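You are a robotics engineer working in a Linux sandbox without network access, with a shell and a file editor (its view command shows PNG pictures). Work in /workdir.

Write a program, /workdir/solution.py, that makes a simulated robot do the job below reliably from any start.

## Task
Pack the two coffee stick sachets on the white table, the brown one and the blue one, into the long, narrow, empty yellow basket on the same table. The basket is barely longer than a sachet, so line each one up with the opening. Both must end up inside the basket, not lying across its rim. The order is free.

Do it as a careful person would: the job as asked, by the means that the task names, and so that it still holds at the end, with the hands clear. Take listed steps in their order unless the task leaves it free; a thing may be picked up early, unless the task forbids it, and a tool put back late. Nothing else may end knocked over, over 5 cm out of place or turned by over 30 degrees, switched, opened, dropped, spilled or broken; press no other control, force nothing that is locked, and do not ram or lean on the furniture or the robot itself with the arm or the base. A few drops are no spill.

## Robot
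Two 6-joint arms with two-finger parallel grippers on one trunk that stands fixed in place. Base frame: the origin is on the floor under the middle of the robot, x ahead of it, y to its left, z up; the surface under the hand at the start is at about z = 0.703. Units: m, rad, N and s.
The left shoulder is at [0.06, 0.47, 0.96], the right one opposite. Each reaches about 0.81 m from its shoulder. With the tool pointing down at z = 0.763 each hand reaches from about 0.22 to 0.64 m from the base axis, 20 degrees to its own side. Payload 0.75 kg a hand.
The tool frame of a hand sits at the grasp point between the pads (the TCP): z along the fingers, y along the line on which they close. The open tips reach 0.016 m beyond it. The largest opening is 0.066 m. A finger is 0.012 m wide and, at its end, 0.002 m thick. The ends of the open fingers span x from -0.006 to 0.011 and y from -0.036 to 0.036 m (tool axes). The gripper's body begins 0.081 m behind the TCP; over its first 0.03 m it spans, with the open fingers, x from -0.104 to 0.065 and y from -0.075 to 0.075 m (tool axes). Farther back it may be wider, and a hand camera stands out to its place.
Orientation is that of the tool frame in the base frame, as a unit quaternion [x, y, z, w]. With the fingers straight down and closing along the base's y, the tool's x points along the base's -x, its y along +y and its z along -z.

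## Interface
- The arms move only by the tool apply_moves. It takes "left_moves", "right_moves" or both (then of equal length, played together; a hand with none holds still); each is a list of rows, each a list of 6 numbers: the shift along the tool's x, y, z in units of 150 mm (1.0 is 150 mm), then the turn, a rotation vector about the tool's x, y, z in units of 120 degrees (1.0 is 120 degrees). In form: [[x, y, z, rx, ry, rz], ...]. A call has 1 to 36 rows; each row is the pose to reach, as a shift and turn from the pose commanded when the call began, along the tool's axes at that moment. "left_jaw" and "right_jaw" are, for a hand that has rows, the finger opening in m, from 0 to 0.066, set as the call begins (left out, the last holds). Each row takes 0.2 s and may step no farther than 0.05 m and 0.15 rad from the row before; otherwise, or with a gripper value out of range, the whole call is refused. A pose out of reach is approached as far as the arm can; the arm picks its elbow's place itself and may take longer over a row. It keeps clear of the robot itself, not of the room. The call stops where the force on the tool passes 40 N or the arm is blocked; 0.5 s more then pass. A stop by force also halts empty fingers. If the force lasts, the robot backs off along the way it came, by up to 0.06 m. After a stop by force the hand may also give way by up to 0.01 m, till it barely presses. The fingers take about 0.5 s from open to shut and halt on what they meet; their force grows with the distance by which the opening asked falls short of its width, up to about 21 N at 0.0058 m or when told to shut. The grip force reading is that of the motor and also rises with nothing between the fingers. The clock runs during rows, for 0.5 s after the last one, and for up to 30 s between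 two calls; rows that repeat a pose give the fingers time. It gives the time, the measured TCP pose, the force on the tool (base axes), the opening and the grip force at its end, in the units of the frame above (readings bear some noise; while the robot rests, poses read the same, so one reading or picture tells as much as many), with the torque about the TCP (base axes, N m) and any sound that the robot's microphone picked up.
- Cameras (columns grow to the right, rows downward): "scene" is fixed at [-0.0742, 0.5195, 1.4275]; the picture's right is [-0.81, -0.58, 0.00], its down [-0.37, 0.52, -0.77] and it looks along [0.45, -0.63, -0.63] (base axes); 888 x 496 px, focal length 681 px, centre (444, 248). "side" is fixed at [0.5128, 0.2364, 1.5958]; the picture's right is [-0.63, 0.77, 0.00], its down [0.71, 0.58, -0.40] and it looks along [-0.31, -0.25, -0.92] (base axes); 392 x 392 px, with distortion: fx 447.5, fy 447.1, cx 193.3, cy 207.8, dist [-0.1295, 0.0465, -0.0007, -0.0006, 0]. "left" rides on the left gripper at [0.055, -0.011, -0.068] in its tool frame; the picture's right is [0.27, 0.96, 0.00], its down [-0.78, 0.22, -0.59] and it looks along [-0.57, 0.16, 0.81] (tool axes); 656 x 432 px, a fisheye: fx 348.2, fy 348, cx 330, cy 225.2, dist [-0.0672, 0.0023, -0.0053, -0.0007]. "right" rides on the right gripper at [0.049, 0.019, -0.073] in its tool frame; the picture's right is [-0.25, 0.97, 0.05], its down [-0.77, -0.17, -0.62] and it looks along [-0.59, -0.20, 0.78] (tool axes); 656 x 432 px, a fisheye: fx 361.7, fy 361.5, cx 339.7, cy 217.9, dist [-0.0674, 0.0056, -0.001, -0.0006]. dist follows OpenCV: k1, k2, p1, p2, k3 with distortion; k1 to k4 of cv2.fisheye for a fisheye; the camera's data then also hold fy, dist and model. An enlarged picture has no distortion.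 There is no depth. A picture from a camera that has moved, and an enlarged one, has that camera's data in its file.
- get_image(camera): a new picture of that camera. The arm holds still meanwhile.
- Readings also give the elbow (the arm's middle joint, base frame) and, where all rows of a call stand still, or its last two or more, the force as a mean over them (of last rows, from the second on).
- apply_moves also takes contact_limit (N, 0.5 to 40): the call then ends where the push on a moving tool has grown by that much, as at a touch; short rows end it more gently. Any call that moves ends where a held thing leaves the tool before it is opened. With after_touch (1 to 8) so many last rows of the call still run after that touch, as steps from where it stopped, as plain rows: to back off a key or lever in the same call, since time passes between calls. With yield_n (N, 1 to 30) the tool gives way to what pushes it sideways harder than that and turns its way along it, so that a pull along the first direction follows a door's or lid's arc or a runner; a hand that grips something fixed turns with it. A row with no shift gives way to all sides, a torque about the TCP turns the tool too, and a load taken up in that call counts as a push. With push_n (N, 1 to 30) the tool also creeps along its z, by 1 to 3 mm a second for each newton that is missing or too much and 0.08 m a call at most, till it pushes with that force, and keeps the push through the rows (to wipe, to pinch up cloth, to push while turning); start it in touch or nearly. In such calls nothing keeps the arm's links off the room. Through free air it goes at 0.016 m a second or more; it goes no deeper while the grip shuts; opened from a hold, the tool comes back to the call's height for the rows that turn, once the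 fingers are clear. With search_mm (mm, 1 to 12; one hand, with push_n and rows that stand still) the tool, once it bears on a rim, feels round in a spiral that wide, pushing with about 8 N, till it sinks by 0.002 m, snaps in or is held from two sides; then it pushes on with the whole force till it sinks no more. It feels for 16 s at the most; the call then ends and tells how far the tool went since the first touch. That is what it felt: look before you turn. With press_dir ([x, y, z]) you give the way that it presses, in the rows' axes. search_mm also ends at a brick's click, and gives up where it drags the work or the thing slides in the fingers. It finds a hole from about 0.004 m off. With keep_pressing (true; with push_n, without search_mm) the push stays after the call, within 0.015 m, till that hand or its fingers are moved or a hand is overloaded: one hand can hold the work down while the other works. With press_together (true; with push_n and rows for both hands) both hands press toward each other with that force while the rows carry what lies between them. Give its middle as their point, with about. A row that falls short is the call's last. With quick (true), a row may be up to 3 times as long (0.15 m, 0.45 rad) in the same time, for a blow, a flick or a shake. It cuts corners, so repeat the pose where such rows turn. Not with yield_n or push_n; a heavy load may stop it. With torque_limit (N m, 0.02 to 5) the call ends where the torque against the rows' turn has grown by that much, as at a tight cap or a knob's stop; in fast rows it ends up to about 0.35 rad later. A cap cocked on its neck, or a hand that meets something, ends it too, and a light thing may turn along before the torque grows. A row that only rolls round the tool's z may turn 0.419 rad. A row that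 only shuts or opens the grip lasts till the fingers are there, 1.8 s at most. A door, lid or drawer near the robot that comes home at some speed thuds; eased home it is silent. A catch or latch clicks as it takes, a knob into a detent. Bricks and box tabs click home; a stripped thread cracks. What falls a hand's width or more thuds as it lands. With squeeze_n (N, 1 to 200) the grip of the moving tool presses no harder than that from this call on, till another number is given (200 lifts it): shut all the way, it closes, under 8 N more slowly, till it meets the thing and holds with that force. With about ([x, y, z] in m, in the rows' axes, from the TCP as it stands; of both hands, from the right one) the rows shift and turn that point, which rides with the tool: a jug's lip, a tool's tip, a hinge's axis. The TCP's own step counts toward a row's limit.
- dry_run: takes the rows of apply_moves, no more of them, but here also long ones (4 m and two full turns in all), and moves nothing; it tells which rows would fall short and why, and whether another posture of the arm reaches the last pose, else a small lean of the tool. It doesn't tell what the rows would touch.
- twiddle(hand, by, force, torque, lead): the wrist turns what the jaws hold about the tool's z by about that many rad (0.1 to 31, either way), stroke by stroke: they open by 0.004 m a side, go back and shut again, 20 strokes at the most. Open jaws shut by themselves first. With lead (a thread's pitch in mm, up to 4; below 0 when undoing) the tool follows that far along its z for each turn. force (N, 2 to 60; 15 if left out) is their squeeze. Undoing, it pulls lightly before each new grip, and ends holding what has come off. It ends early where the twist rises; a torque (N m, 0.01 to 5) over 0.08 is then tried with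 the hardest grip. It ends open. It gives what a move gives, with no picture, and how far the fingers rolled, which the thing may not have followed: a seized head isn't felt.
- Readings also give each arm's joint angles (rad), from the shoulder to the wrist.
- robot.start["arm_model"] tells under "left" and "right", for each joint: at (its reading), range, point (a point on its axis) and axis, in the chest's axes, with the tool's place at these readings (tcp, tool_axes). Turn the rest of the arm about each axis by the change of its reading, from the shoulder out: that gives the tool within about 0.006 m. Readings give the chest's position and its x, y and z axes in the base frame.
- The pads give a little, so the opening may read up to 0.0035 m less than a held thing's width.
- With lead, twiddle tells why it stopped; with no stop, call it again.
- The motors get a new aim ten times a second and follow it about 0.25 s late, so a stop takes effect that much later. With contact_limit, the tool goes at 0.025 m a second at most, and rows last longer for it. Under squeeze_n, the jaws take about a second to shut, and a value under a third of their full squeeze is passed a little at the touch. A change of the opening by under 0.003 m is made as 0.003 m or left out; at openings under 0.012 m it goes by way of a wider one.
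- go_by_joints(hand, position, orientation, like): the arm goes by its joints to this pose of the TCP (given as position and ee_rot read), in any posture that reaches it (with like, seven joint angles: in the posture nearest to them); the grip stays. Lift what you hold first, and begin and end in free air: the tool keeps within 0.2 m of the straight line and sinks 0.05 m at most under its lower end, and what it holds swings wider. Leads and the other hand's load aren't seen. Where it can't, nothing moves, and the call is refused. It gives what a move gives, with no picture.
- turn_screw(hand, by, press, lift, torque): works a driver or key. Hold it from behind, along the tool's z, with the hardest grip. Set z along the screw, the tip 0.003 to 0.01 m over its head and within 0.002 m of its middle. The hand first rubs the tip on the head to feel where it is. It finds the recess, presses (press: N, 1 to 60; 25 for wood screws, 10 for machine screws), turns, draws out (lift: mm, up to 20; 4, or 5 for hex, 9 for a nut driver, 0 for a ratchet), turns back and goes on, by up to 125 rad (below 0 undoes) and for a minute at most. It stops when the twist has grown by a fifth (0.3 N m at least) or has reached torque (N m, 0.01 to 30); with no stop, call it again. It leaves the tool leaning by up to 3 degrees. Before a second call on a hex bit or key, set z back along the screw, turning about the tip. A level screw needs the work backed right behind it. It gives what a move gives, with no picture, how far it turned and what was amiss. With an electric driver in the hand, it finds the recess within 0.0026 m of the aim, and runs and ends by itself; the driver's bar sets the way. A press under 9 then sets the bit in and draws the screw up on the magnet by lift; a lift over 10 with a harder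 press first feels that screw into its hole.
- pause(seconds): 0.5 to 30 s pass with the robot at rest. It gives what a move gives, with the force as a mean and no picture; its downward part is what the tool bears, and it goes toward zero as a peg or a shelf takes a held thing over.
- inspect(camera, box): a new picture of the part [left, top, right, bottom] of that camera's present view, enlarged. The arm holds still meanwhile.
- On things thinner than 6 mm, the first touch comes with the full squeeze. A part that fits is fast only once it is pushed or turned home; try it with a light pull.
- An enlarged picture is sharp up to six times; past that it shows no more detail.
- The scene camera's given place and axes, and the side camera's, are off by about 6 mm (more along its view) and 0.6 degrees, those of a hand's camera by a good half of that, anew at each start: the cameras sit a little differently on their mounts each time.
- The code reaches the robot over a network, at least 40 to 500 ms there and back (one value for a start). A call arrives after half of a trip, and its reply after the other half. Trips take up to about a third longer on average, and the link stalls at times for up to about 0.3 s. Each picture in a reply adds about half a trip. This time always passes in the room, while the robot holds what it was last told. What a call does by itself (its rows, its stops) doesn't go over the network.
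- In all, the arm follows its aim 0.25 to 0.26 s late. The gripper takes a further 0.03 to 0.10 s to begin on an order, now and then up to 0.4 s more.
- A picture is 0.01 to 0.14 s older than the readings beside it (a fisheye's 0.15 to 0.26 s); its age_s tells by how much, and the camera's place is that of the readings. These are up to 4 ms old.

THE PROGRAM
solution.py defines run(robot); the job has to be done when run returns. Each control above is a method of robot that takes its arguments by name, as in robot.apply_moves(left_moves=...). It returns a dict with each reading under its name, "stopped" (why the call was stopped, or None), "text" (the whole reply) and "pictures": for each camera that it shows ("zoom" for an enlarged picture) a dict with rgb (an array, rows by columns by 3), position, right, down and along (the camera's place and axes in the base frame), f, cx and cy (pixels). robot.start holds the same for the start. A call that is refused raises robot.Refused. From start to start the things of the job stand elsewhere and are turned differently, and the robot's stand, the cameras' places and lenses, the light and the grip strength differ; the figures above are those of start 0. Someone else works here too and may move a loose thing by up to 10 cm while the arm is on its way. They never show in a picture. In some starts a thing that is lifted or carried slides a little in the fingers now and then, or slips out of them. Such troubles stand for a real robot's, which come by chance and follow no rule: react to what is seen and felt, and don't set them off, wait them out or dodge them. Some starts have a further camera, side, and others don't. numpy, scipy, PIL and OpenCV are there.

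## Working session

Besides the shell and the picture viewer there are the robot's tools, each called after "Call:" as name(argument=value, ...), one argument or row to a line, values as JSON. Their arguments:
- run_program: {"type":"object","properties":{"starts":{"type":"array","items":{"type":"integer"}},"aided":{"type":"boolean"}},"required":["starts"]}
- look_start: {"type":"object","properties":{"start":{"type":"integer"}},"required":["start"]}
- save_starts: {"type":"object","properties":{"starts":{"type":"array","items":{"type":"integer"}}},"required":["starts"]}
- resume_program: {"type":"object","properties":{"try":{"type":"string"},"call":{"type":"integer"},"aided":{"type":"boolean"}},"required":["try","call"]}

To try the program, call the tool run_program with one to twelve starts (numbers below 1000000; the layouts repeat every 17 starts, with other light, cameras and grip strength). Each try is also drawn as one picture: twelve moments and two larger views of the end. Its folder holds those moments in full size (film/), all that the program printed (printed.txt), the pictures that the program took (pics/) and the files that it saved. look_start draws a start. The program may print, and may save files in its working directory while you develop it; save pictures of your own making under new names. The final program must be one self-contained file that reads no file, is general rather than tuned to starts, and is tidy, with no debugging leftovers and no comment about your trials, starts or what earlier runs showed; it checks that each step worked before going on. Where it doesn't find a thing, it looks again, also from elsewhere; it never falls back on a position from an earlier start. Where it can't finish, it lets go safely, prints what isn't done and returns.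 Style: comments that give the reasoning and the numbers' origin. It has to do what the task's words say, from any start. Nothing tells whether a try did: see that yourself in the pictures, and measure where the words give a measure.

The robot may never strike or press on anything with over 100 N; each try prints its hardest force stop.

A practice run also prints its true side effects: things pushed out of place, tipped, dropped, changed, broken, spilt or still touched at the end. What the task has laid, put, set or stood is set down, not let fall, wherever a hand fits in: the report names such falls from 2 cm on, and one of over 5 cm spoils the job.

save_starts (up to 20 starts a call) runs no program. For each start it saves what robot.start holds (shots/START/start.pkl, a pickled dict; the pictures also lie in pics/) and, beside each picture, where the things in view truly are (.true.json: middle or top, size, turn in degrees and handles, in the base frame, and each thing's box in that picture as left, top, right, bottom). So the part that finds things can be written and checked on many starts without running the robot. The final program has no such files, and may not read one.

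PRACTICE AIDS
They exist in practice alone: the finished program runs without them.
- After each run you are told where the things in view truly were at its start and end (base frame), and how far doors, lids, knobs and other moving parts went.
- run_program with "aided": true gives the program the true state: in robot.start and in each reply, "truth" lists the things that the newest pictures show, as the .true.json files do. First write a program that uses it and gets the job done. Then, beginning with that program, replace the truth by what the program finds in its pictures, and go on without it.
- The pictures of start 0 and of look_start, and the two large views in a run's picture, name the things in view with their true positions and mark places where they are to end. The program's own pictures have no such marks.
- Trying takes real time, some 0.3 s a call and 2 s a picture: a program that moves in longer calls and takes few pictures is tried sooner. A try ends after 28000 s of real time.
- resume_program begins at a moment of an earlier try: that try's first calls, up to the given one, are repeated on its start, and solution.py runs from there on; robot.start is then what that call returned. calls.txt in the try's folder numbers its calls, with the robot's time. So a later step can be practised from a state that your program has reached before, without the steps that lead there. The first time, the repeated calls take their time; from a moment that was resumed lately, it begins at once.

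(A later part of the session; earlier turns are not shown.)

View /workdir/pics/m0.png

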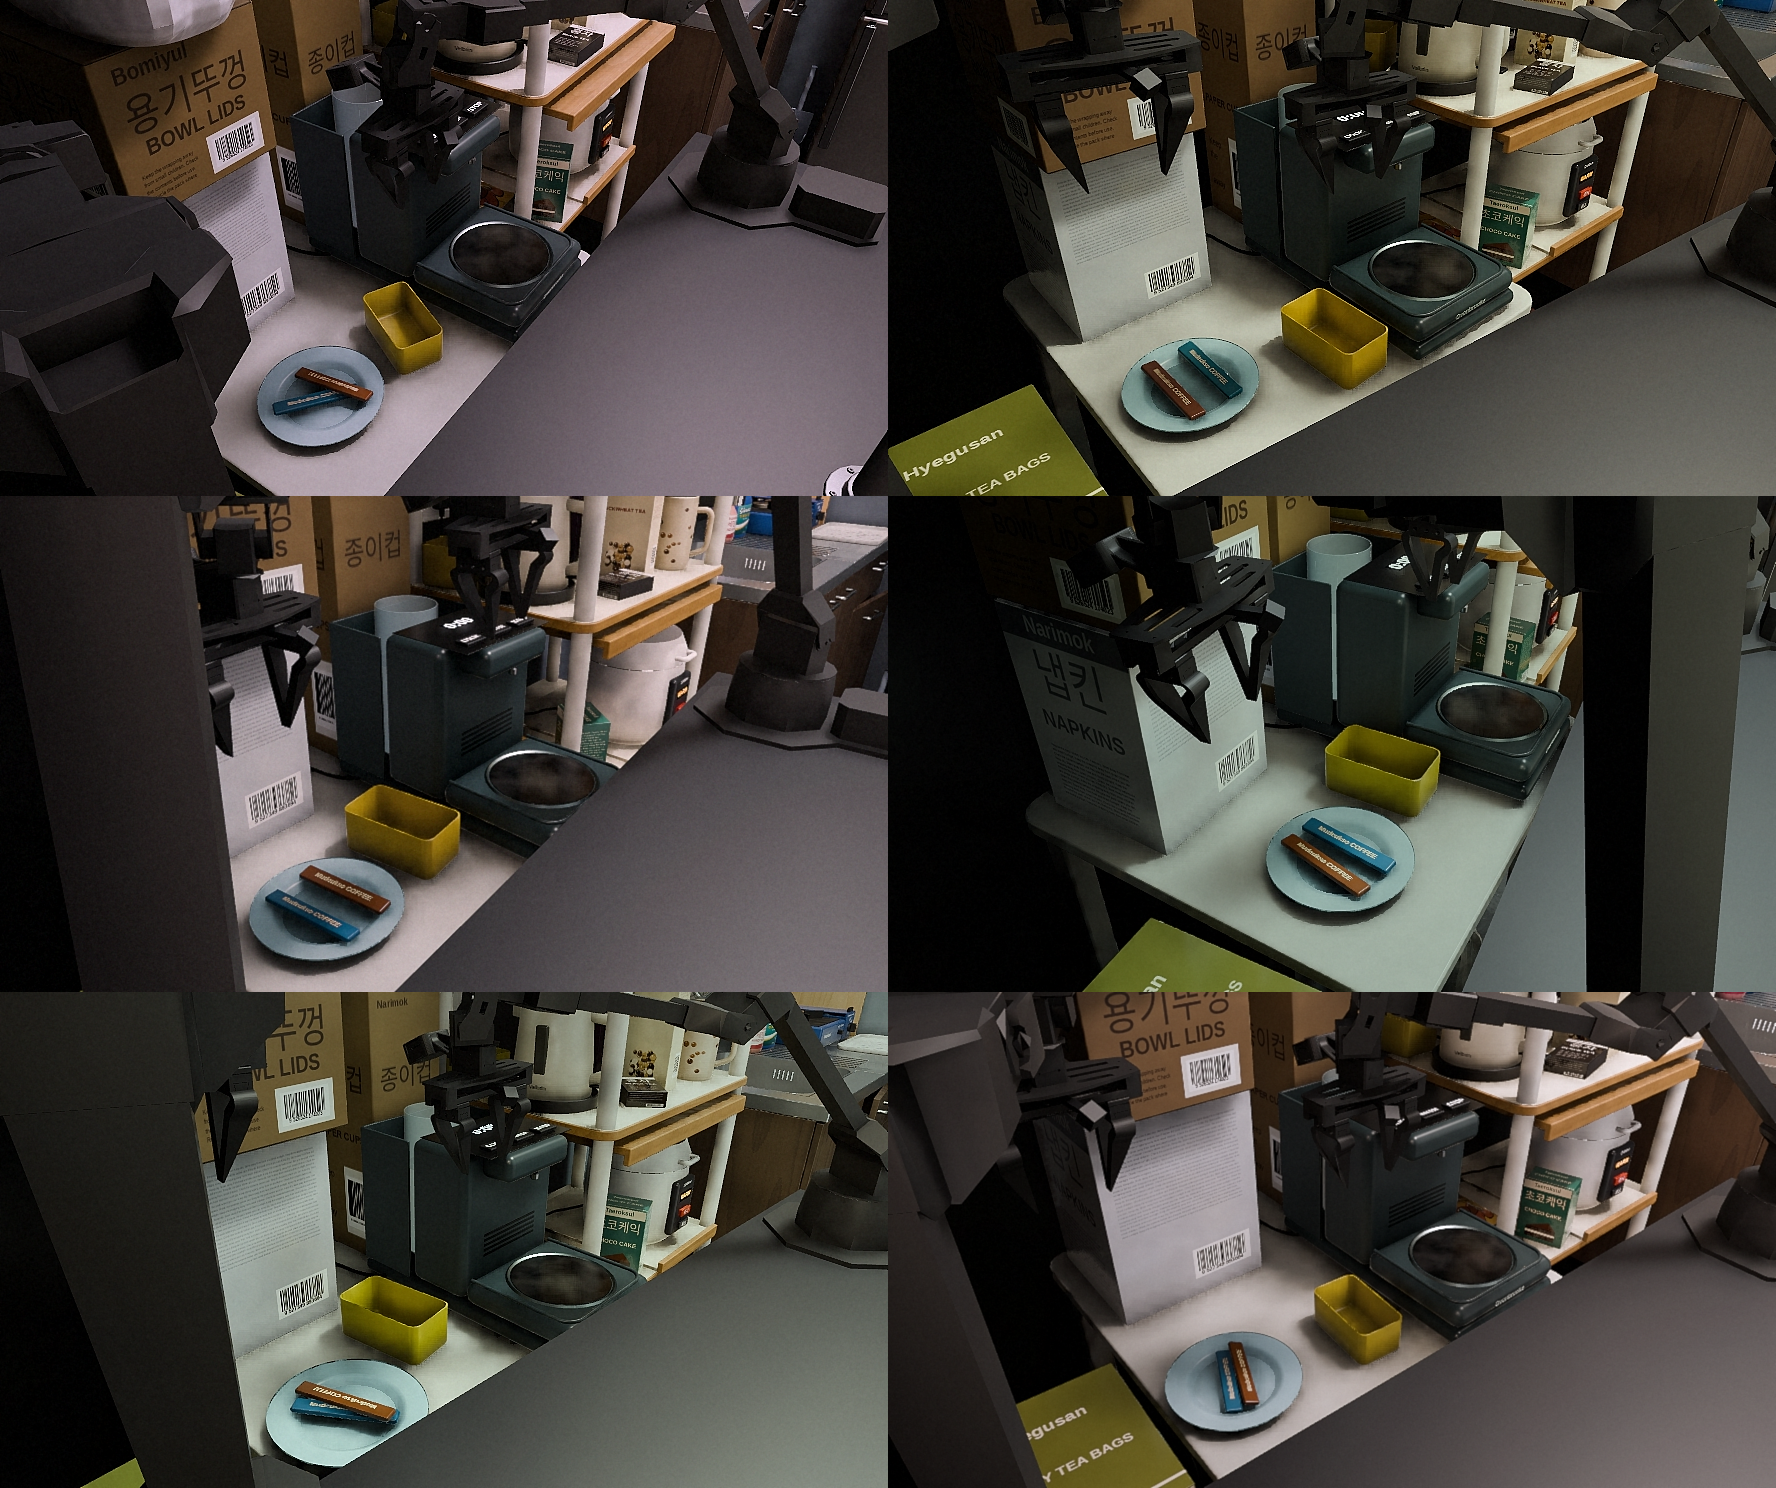

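View /workdir/pics/m6.png

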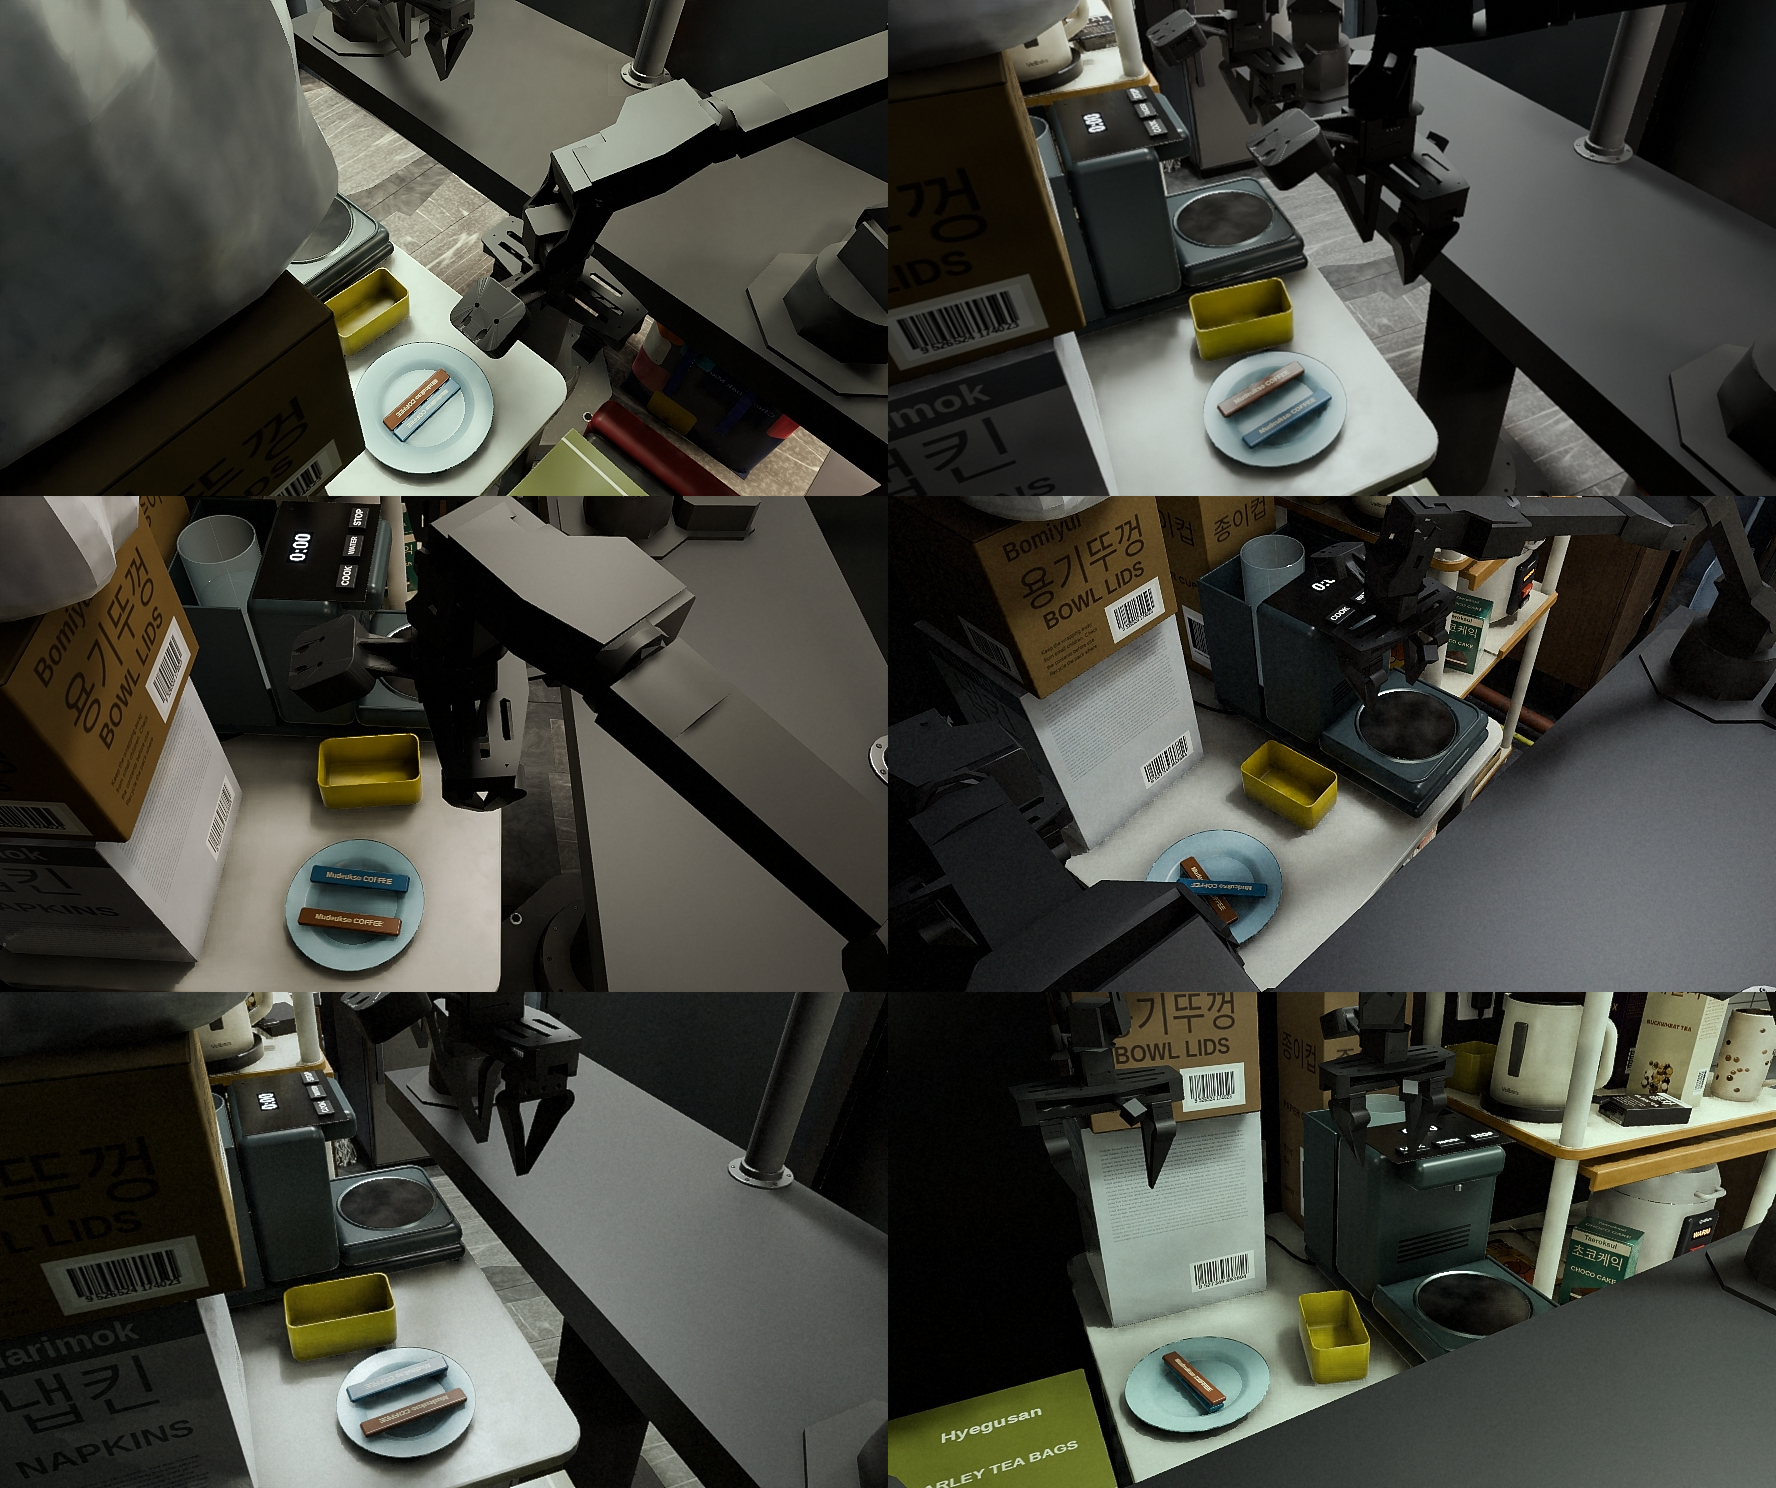

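View /workdir/pics/m12.png

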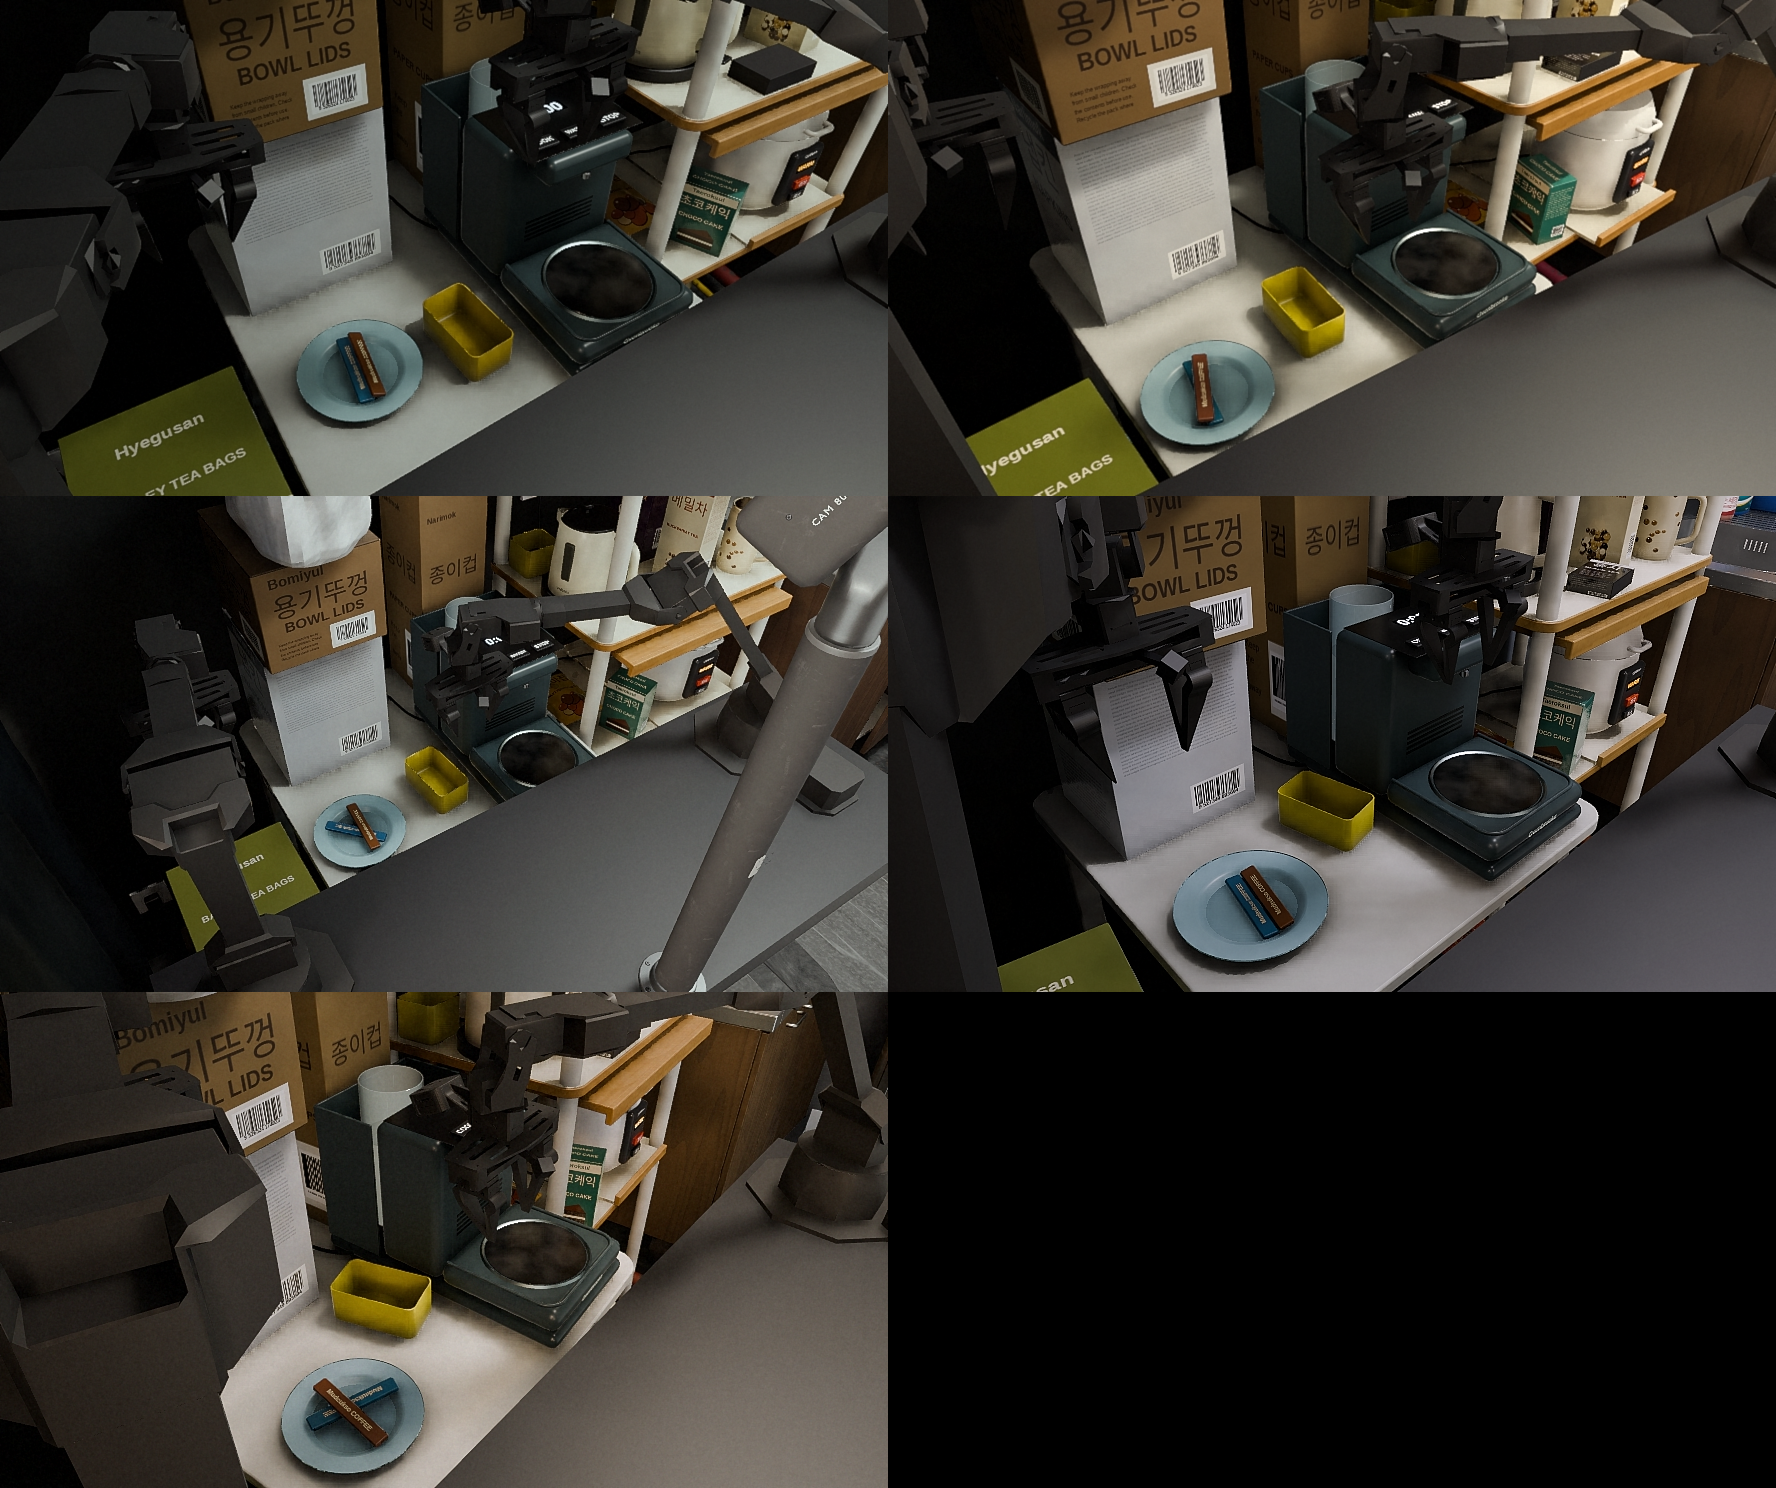

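```bash
cd /workdir && python3 -c "
import pickle,cv2,numpy as np
from scipy.spatial.transform import Rotation as R
S=[pickle.load(open(f'shots/{i}/start.pkl','rb')) for i in range(17)]
for cam in ('left','right','side'):
    ims=[s['pictures'][cam]['rgb'] for s in S]
    print(cam,{i.shape for i in ims})
    w,h=(492,324) if cam!='side' else (392,392)
    g=[cv2.resize(i,(w,h),interpolation=cv2.INTER_AREA) for i in ims[:16]]
    cv2.imwrite(f'pics/m_{cam}.png',np.vstack([np.hstack(g[j:j+4]) for j in(0,4,8,12)])[...,::-1])
np.set_printoptions(precision=3,suppress=True,linewidth=200)
for h in ('left','right'):
  for s in S:
    p=s['pictures'][h];Rt=R.from_quat(s[h+'_ee_rot']).as_matrix()
    print(h,Rt.T@(p['position']-s[h+'_position']),Rt.T@p['right'],Rt.T@p['along'],p['f'],p['cx'],p['cy'],p.get('model'))
"
```

```text
left {(432, 656, 3)}
right {(432, 656, 3)}
side {(392, 392, 3)}
left [ 0.055 -0.008 -0.068] [0.271 0.963 0.003] [-0.567  0.157  0.809] 348.2 330.0 225.2 fisheye
left [ 0.053 -0.017 -0.068] [0.3   0.953 0.033] [-0.531  0.139  0.836] 370.0 332.6 207.0 fisheye
left [ 0.049 -0.012 -0.069] [ 0.268  0.963 -0.021] [-0.597  0.183  0.781] 381.5 327.6 208.6 fisheye
left [ 0.048 -0.013 -0.072] [0.315 0.948 0.04 ] [-0.508  0.133  0.851] 383.9 347.3 223.3 fisheye
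left [ 0.05  -0.017 -0.072] [ 0.308  0.951 -0.018] [-0.515  0.182  0.838] 383.8 334.3 226.0 fisheye
left [ 0.047 -0.007 -0.068] [ 0.156  0.988 -0.008] [-0.519  0.089  0.85 ] 383.0 308.3 219.8 fisheye
left [ 0.053 -0.011 -0.071] [ 0.197  0.98  -0.004] [-0.571  0.118  0.813] 351.5 331.3 217.8 fisheye
left [ 0.047 -0.012 -0.069] [ 0.193  0.979 -0.064] [-0.605  0.171  0.777] 336.1 332.5 223.7 fisheye
left [ 0.049 -0.011 -0.069] [ 0.221  0.974 -0.043] [-0.516  0.154  0.843] 354.2 330.6 215.4 fisheye
left [ 0.052 -0.017 -0.072] [0.258 0.964 0.07 ] [-0.63   0.113  0.768] 340.9 329.7 205.9 fisheye
left [ 0.05  -0.009 -0.07 ] [ 0.3    0.954 -0.003] [-0.63  0.2   0.75] 347.1 333.6 219.3 fisheye
left [ 0.052 -0.007 -0.072] [ 0.188  0.982 -0.014] [-0.644  0.134  0.754] 368.8 336.1 215.7 fisheye
left [ 0.046 -0.016 -0.07 ] [ 0.181  0.984 -0.007] [-0.579  0.112  0.808] 369.5 332.7 224.7 fisheye
left [ 0.047 -0.014 -0.068] [0.245 0.967 0.063] [-0.654  0.117  0.748] 351.1 326.9 222.9 fisheye
left [ 0.053 -0.011 -0.07 ] [ 0.326  0.945 -0.032] [-0.51   0.204  0.836] 349.4 314.6 229.0 fisheye
left [ 0.054 -0.015 -0.071] [ 0.241  0.969 -0.054] [-0.514  0.175  0.84 ] 370.1 330.9 221.2 fisheye
left [ 0.049 -0.011 -0.071] [ 0.241  0.966 -0.096] [-0.617  0.229  0.753] 357.6 331.7 210.0 fisheye
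right [ 0.048  0.02  -0.071] [-0.253  0.966  0.054] [-0.587 -0.198  0.785] 361.7 339.7 217.9 fisheye
right [ 0.049  0.01  -0.068] [-0.222  0.975 -0.014] [-0.531 -0.109  0.84 ] 356.7 309.4 213.7 fisheye
right [ 0.049  0.016 -0.072] [-0.285  0.955 -0.079] [-0.627 -0.124  0.769] 370.4 321.8 220.8 fisheye
right [ 0.049  0.014 -0.069] [-0.211  0.977  0.026] [-0.51  -0.133  0.85 ] 370.6 318.1 214.3 fisheye
right [ 0.051  0.018 -0.068] [-0.209  0.973  0.093] [-0.596 -0.203  0.777] 379.7 327.6 205.3 fisheye
right [ 0.052  0.01  -0.068] [-0.284  0.959 -0.001] [-0.521 -0.153  0.84 ] 354.4 341.9 217.6 fisheye
right [ 0.047  0.013 -0.071] [-0.162  0.987  0.015] [-0.532 -0.1    0.841] 345.9 336.3 213.3 fisheye
right [ 0.046  0.011 -0.069] [-0.341  0.94   0.005] [-0.558 -0.207  0.803] 378.6 330.8 222.7 fisheye
right [ 0.047  0.009 -0.07 ] [-0.224  0.974 -0.036] [-0.552 -0.097  0.828] 340.1 332.9 220.4 fisheye
right [ 0.053  0.014 -0.072] [-0.306  0.952 -0.02 ] [-0.571 -0.167  0.804] 357.7 330.0 216.5 fisheye
right [ 0.049  0.017 -0.07 ] [-0.238  0.97   0.056] [-0.507 -0.173  0.844] 375.0 337.3 219.3 fisheye
right [ 0.049  0.016 -0.072] [-0.284  0.958  0.032] [-0.595 -0.202  0.778] 351.5 342.9 210.4 fisheye
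right [ 0.05   0.008 -0.07 ] [-0.338  0.94  -0.052] [-0.527 -0.143  0.837] 367.0 334.7 207.0 fisheye
right [ 0.049  0.011 -0.071] [-0.192  0.981 -0.022] [-0.532 -0.086  0.842] 342.7 336.3 215.7 fisheye
right [ 0.051  0.017 -0.072] [-0.159  0.987  0.016] [-0.539 -0.1    0.836] 347.5 311.9 216.0 fisheye
right [ 0.047  0.014 -0.067] [-0.252  0.967  0.02 ] [-0.504 -0.149  0.851] 370.3 345.8 210.7 fisheye
right [ 0.054  0.011 -0.071] [-0.181  0.983 -0.002] [-0.601 -0.109  0.792] 344.9 325.7 212.6 fisheye
```

View /workdir/pics/m_left.png

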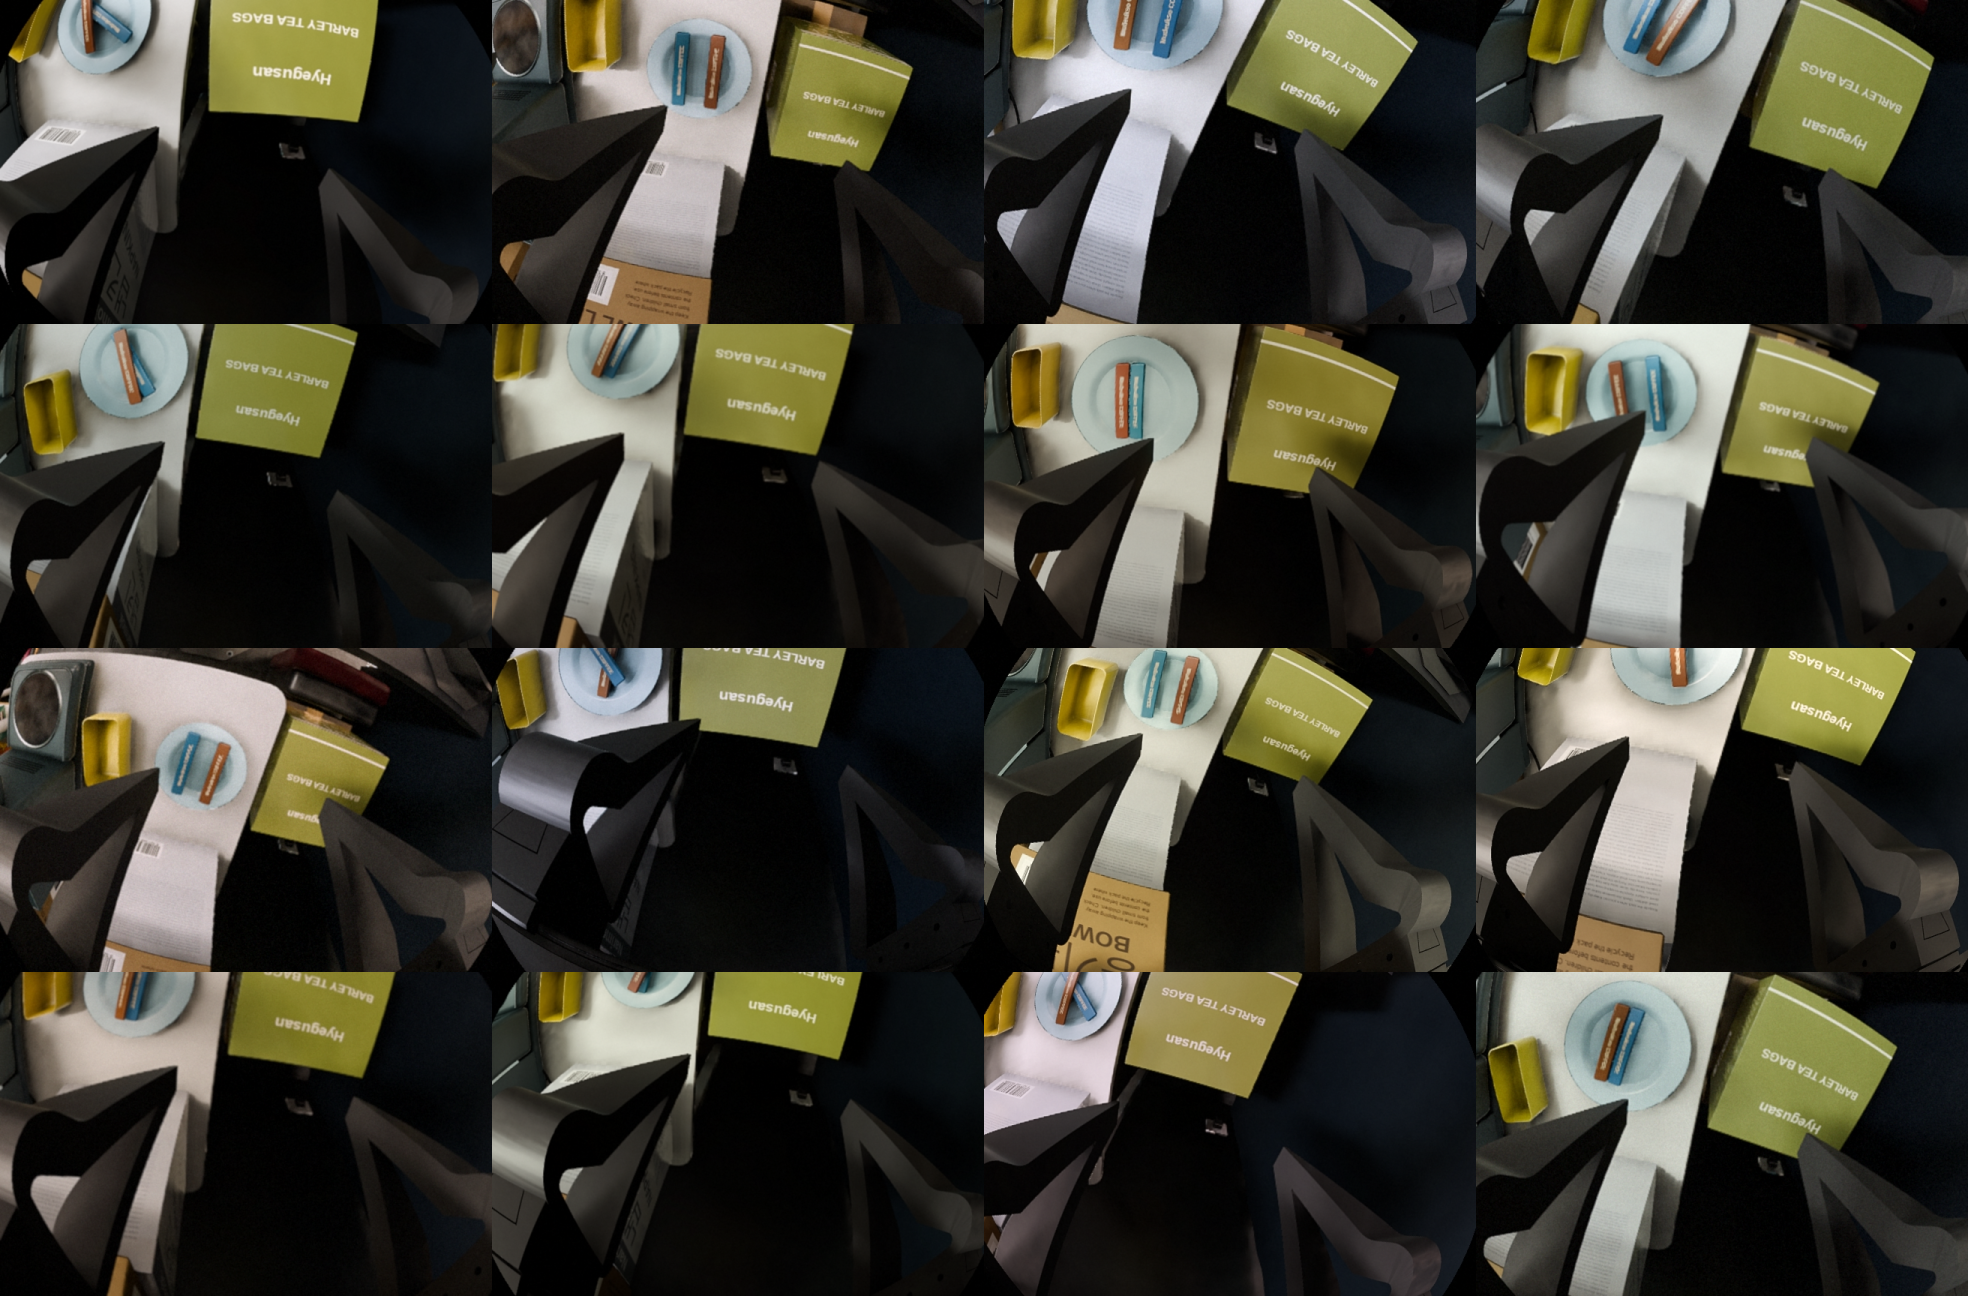

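View /workdir/pics/m_side.png

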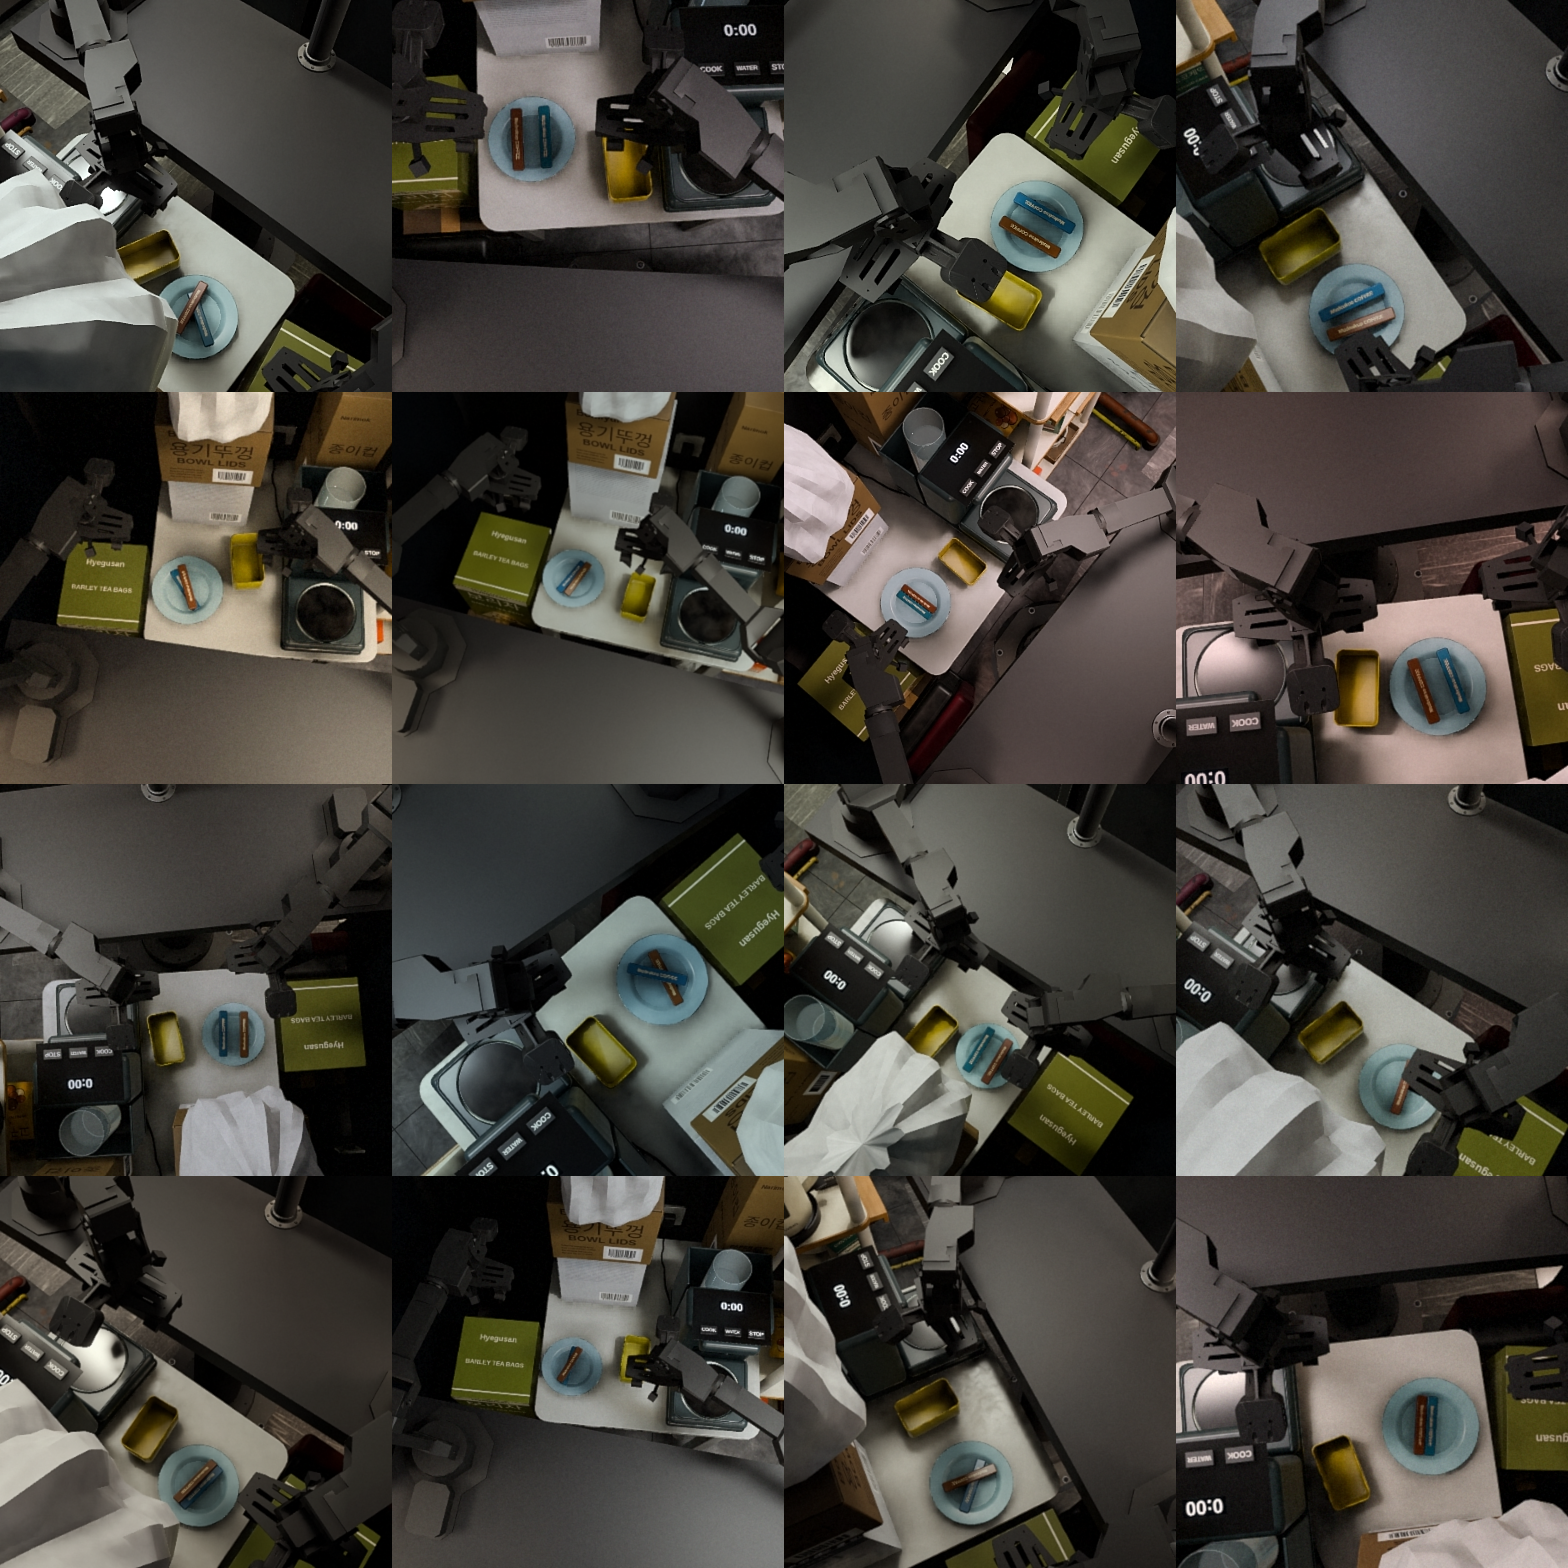

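```bash
mkdir -p /workdir/dev && cd /workdir && cat > dev/base.py <<'E'
import numpy as np, pickle, time
from scipy.spatial.transform import Rotation as Rot, Slerp
np.set_printoptions(precision=4, suppress=True, linewidth=200)
LOG=[]
def down(phi, pitch=0., roll=0.):
    R0=np.diag([-1.,1,-1])
    return Rot.from_euler('z',phi).as_matrix()@R0@Rot.from_euler('y',pitch).as_matrix()@Rot.from_euler('x',roll).as_matrix()
class B:
    def __init__(s,robot):
        s.r=robot; s.last=robot.start; LOG.append(('start',{},robot.start))
    def call(s,name,**k):
        r=getattr(s.r,name)(**k); LOG.append((name,k,r))
        if 'left_position' in r: s.last=r
        return r
    def pose(s,h): return np.array(s.last[h+'_position']),Rot.from_quat(s.last[h+'_ee_rot']).as_matrix()
    def go(s,h,p,R=None,step=0.03,hold=0,**k):
        p0,R0=s.pose(h)
        d=R0.T@(np.array(p)-p0); w=Rot.from_matrix(R0.T@R).as_rotvec() if R is not None else np.zeros(3)
        n=int(max(1,np.ceil(np.linalg.norm(d)/step),np.ceil(np.linalg.norm(w)/0.14)))
        rows=[list(d*t/.15)+list(w*t/np.radians(120)) for t in np.r_[np.arange(1,n+1)/n,[1]*hold]]
        r=s.call('apply_moves',**{h+'_moves':rows},**k)
        p1,R1=s.pose(h)
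        print(h,'goal',np.array(p),'err mm',1e3*(p1-p),'deg',np.degrees(Rot.from_matrix(R1@(R if R is not None else R0).T).as_rotvec()).round(2),'F',r[h+'_wrist_force'],r['stopped'],r['time_s'],list(r.get('pictures',{})))
        return r
def save(): pickle.dump(LOG,open('log.pkl','wb'))
E
cat dev/base.py > solution.py; cat >> solution.py <<'E'
def run(robot):
    b=B(robot)
    try:
        T=robot.start['truth']; print(type(T), T if not isinstance(T,list) else [t['name'] for t in T])
        if isinstance(T,dict): T=T['things']
        pl=np.array([t for t in T if t['name']=='blue plate'][0]['centre'])
        bk=np.array([t for t in T if t['name']=='yellow basket'][0]['centre'])
        p,R=b.pose('right')
        r=b.go('right',[0.28,p[1],1.08],down(0)); print(r['text'])
        b.go('right',[0.2,-0.2,1.08],down(0.6))
        b.call('get_image',camera='scene')
        p,R=b.pose('left')
        b.go('left',[0.33,pl[1]+0.03,0.98],down(0))
        b.call('get_image',camera='left')
        b.go('left',[0.33,pl[1]+0.03,0.98],down(-np.pi/2))
        b.call('get_image',camera='left')
        b.go('left',[0.33,pl[1]+0.03,0.98],down(-np.pi))
        b.go('left',[pl[0]+0.03,pl[1]-0.05,0.90],down(-np.pi,0.3))
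        b.call('get_image',camera='left')
        b.go('left',[pl[0]+0.03,pl[1],0.82],down(-np.pi))
        b.call('get_image',camera='left')
        b.go('left',[pl[0]+0.03,pl[1],0.77],down(-np.pi))
        b.call('get_image',camera='left')
        b.go('left',[pl[0],pl[1],0.77],down(-np.pi),left_jaw=0.035,hold=3)
        r=b.call('get_image',camera='left'); print(r['text'], r.keys())
        r=b.call('get_image',camera='scene')
        c=r['pictures']['scene']
        def box(P,half):
            d=P-c['position']; z=d@c['along']; u=c['cx']+c['f']*(d@c['right'])/z; v=c['cy']+c['f']*(d@c['down'])/z; h=c['f']*half/z
            return [int(max(0,u-h)),int(max(0,v-h)),int(min(888,u+h)),int(min(496,v+h))]
        r=b.call('inspect',camera='scene',box=box(pl+[0,0,0.05],0.12)); print(r['text'],{k:(v.shape if k=='rgb' else v) for k,v in r['pictures']['zoom'].items()})
        b.go('left',[pl[0],pl[1],0.82],down(-np.pi))
        b.go('left',[bk[0]+0.03,bk[1]+0.03,0.82],down(-np.pi),left_jaw=0.066)
        b.call('get_image',camera='left')
        r=b.call('inspect',camera='scene',box=box(pl,0.09))
        b.go('left',[bk[0],bk[1]+0.03,0.80],down(-np.pi),left_jaw=0.0,hold=3)
        b.call('get_image',camera='left')
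        r=b.call('inspect',camera='scene',box=box(bk+[0,0,0.07],0.14))
        r=b.call('inspect',camera='left',box=[200,100,460,300]); print(r['text'],{k:(v.shape if k=='rgb' else v) for k,v in r['pictures']['zoom'].items()})
        p,R=b.pose('left')
        for ax in range(3):
            for d in (1,1,1,1,-1,-1,-1,-1):
                q,_=b.pose('left'); q[ax]+=0.002*d
                b.go('left',q)
    finally: save()
E
```

```text
(no output)
```

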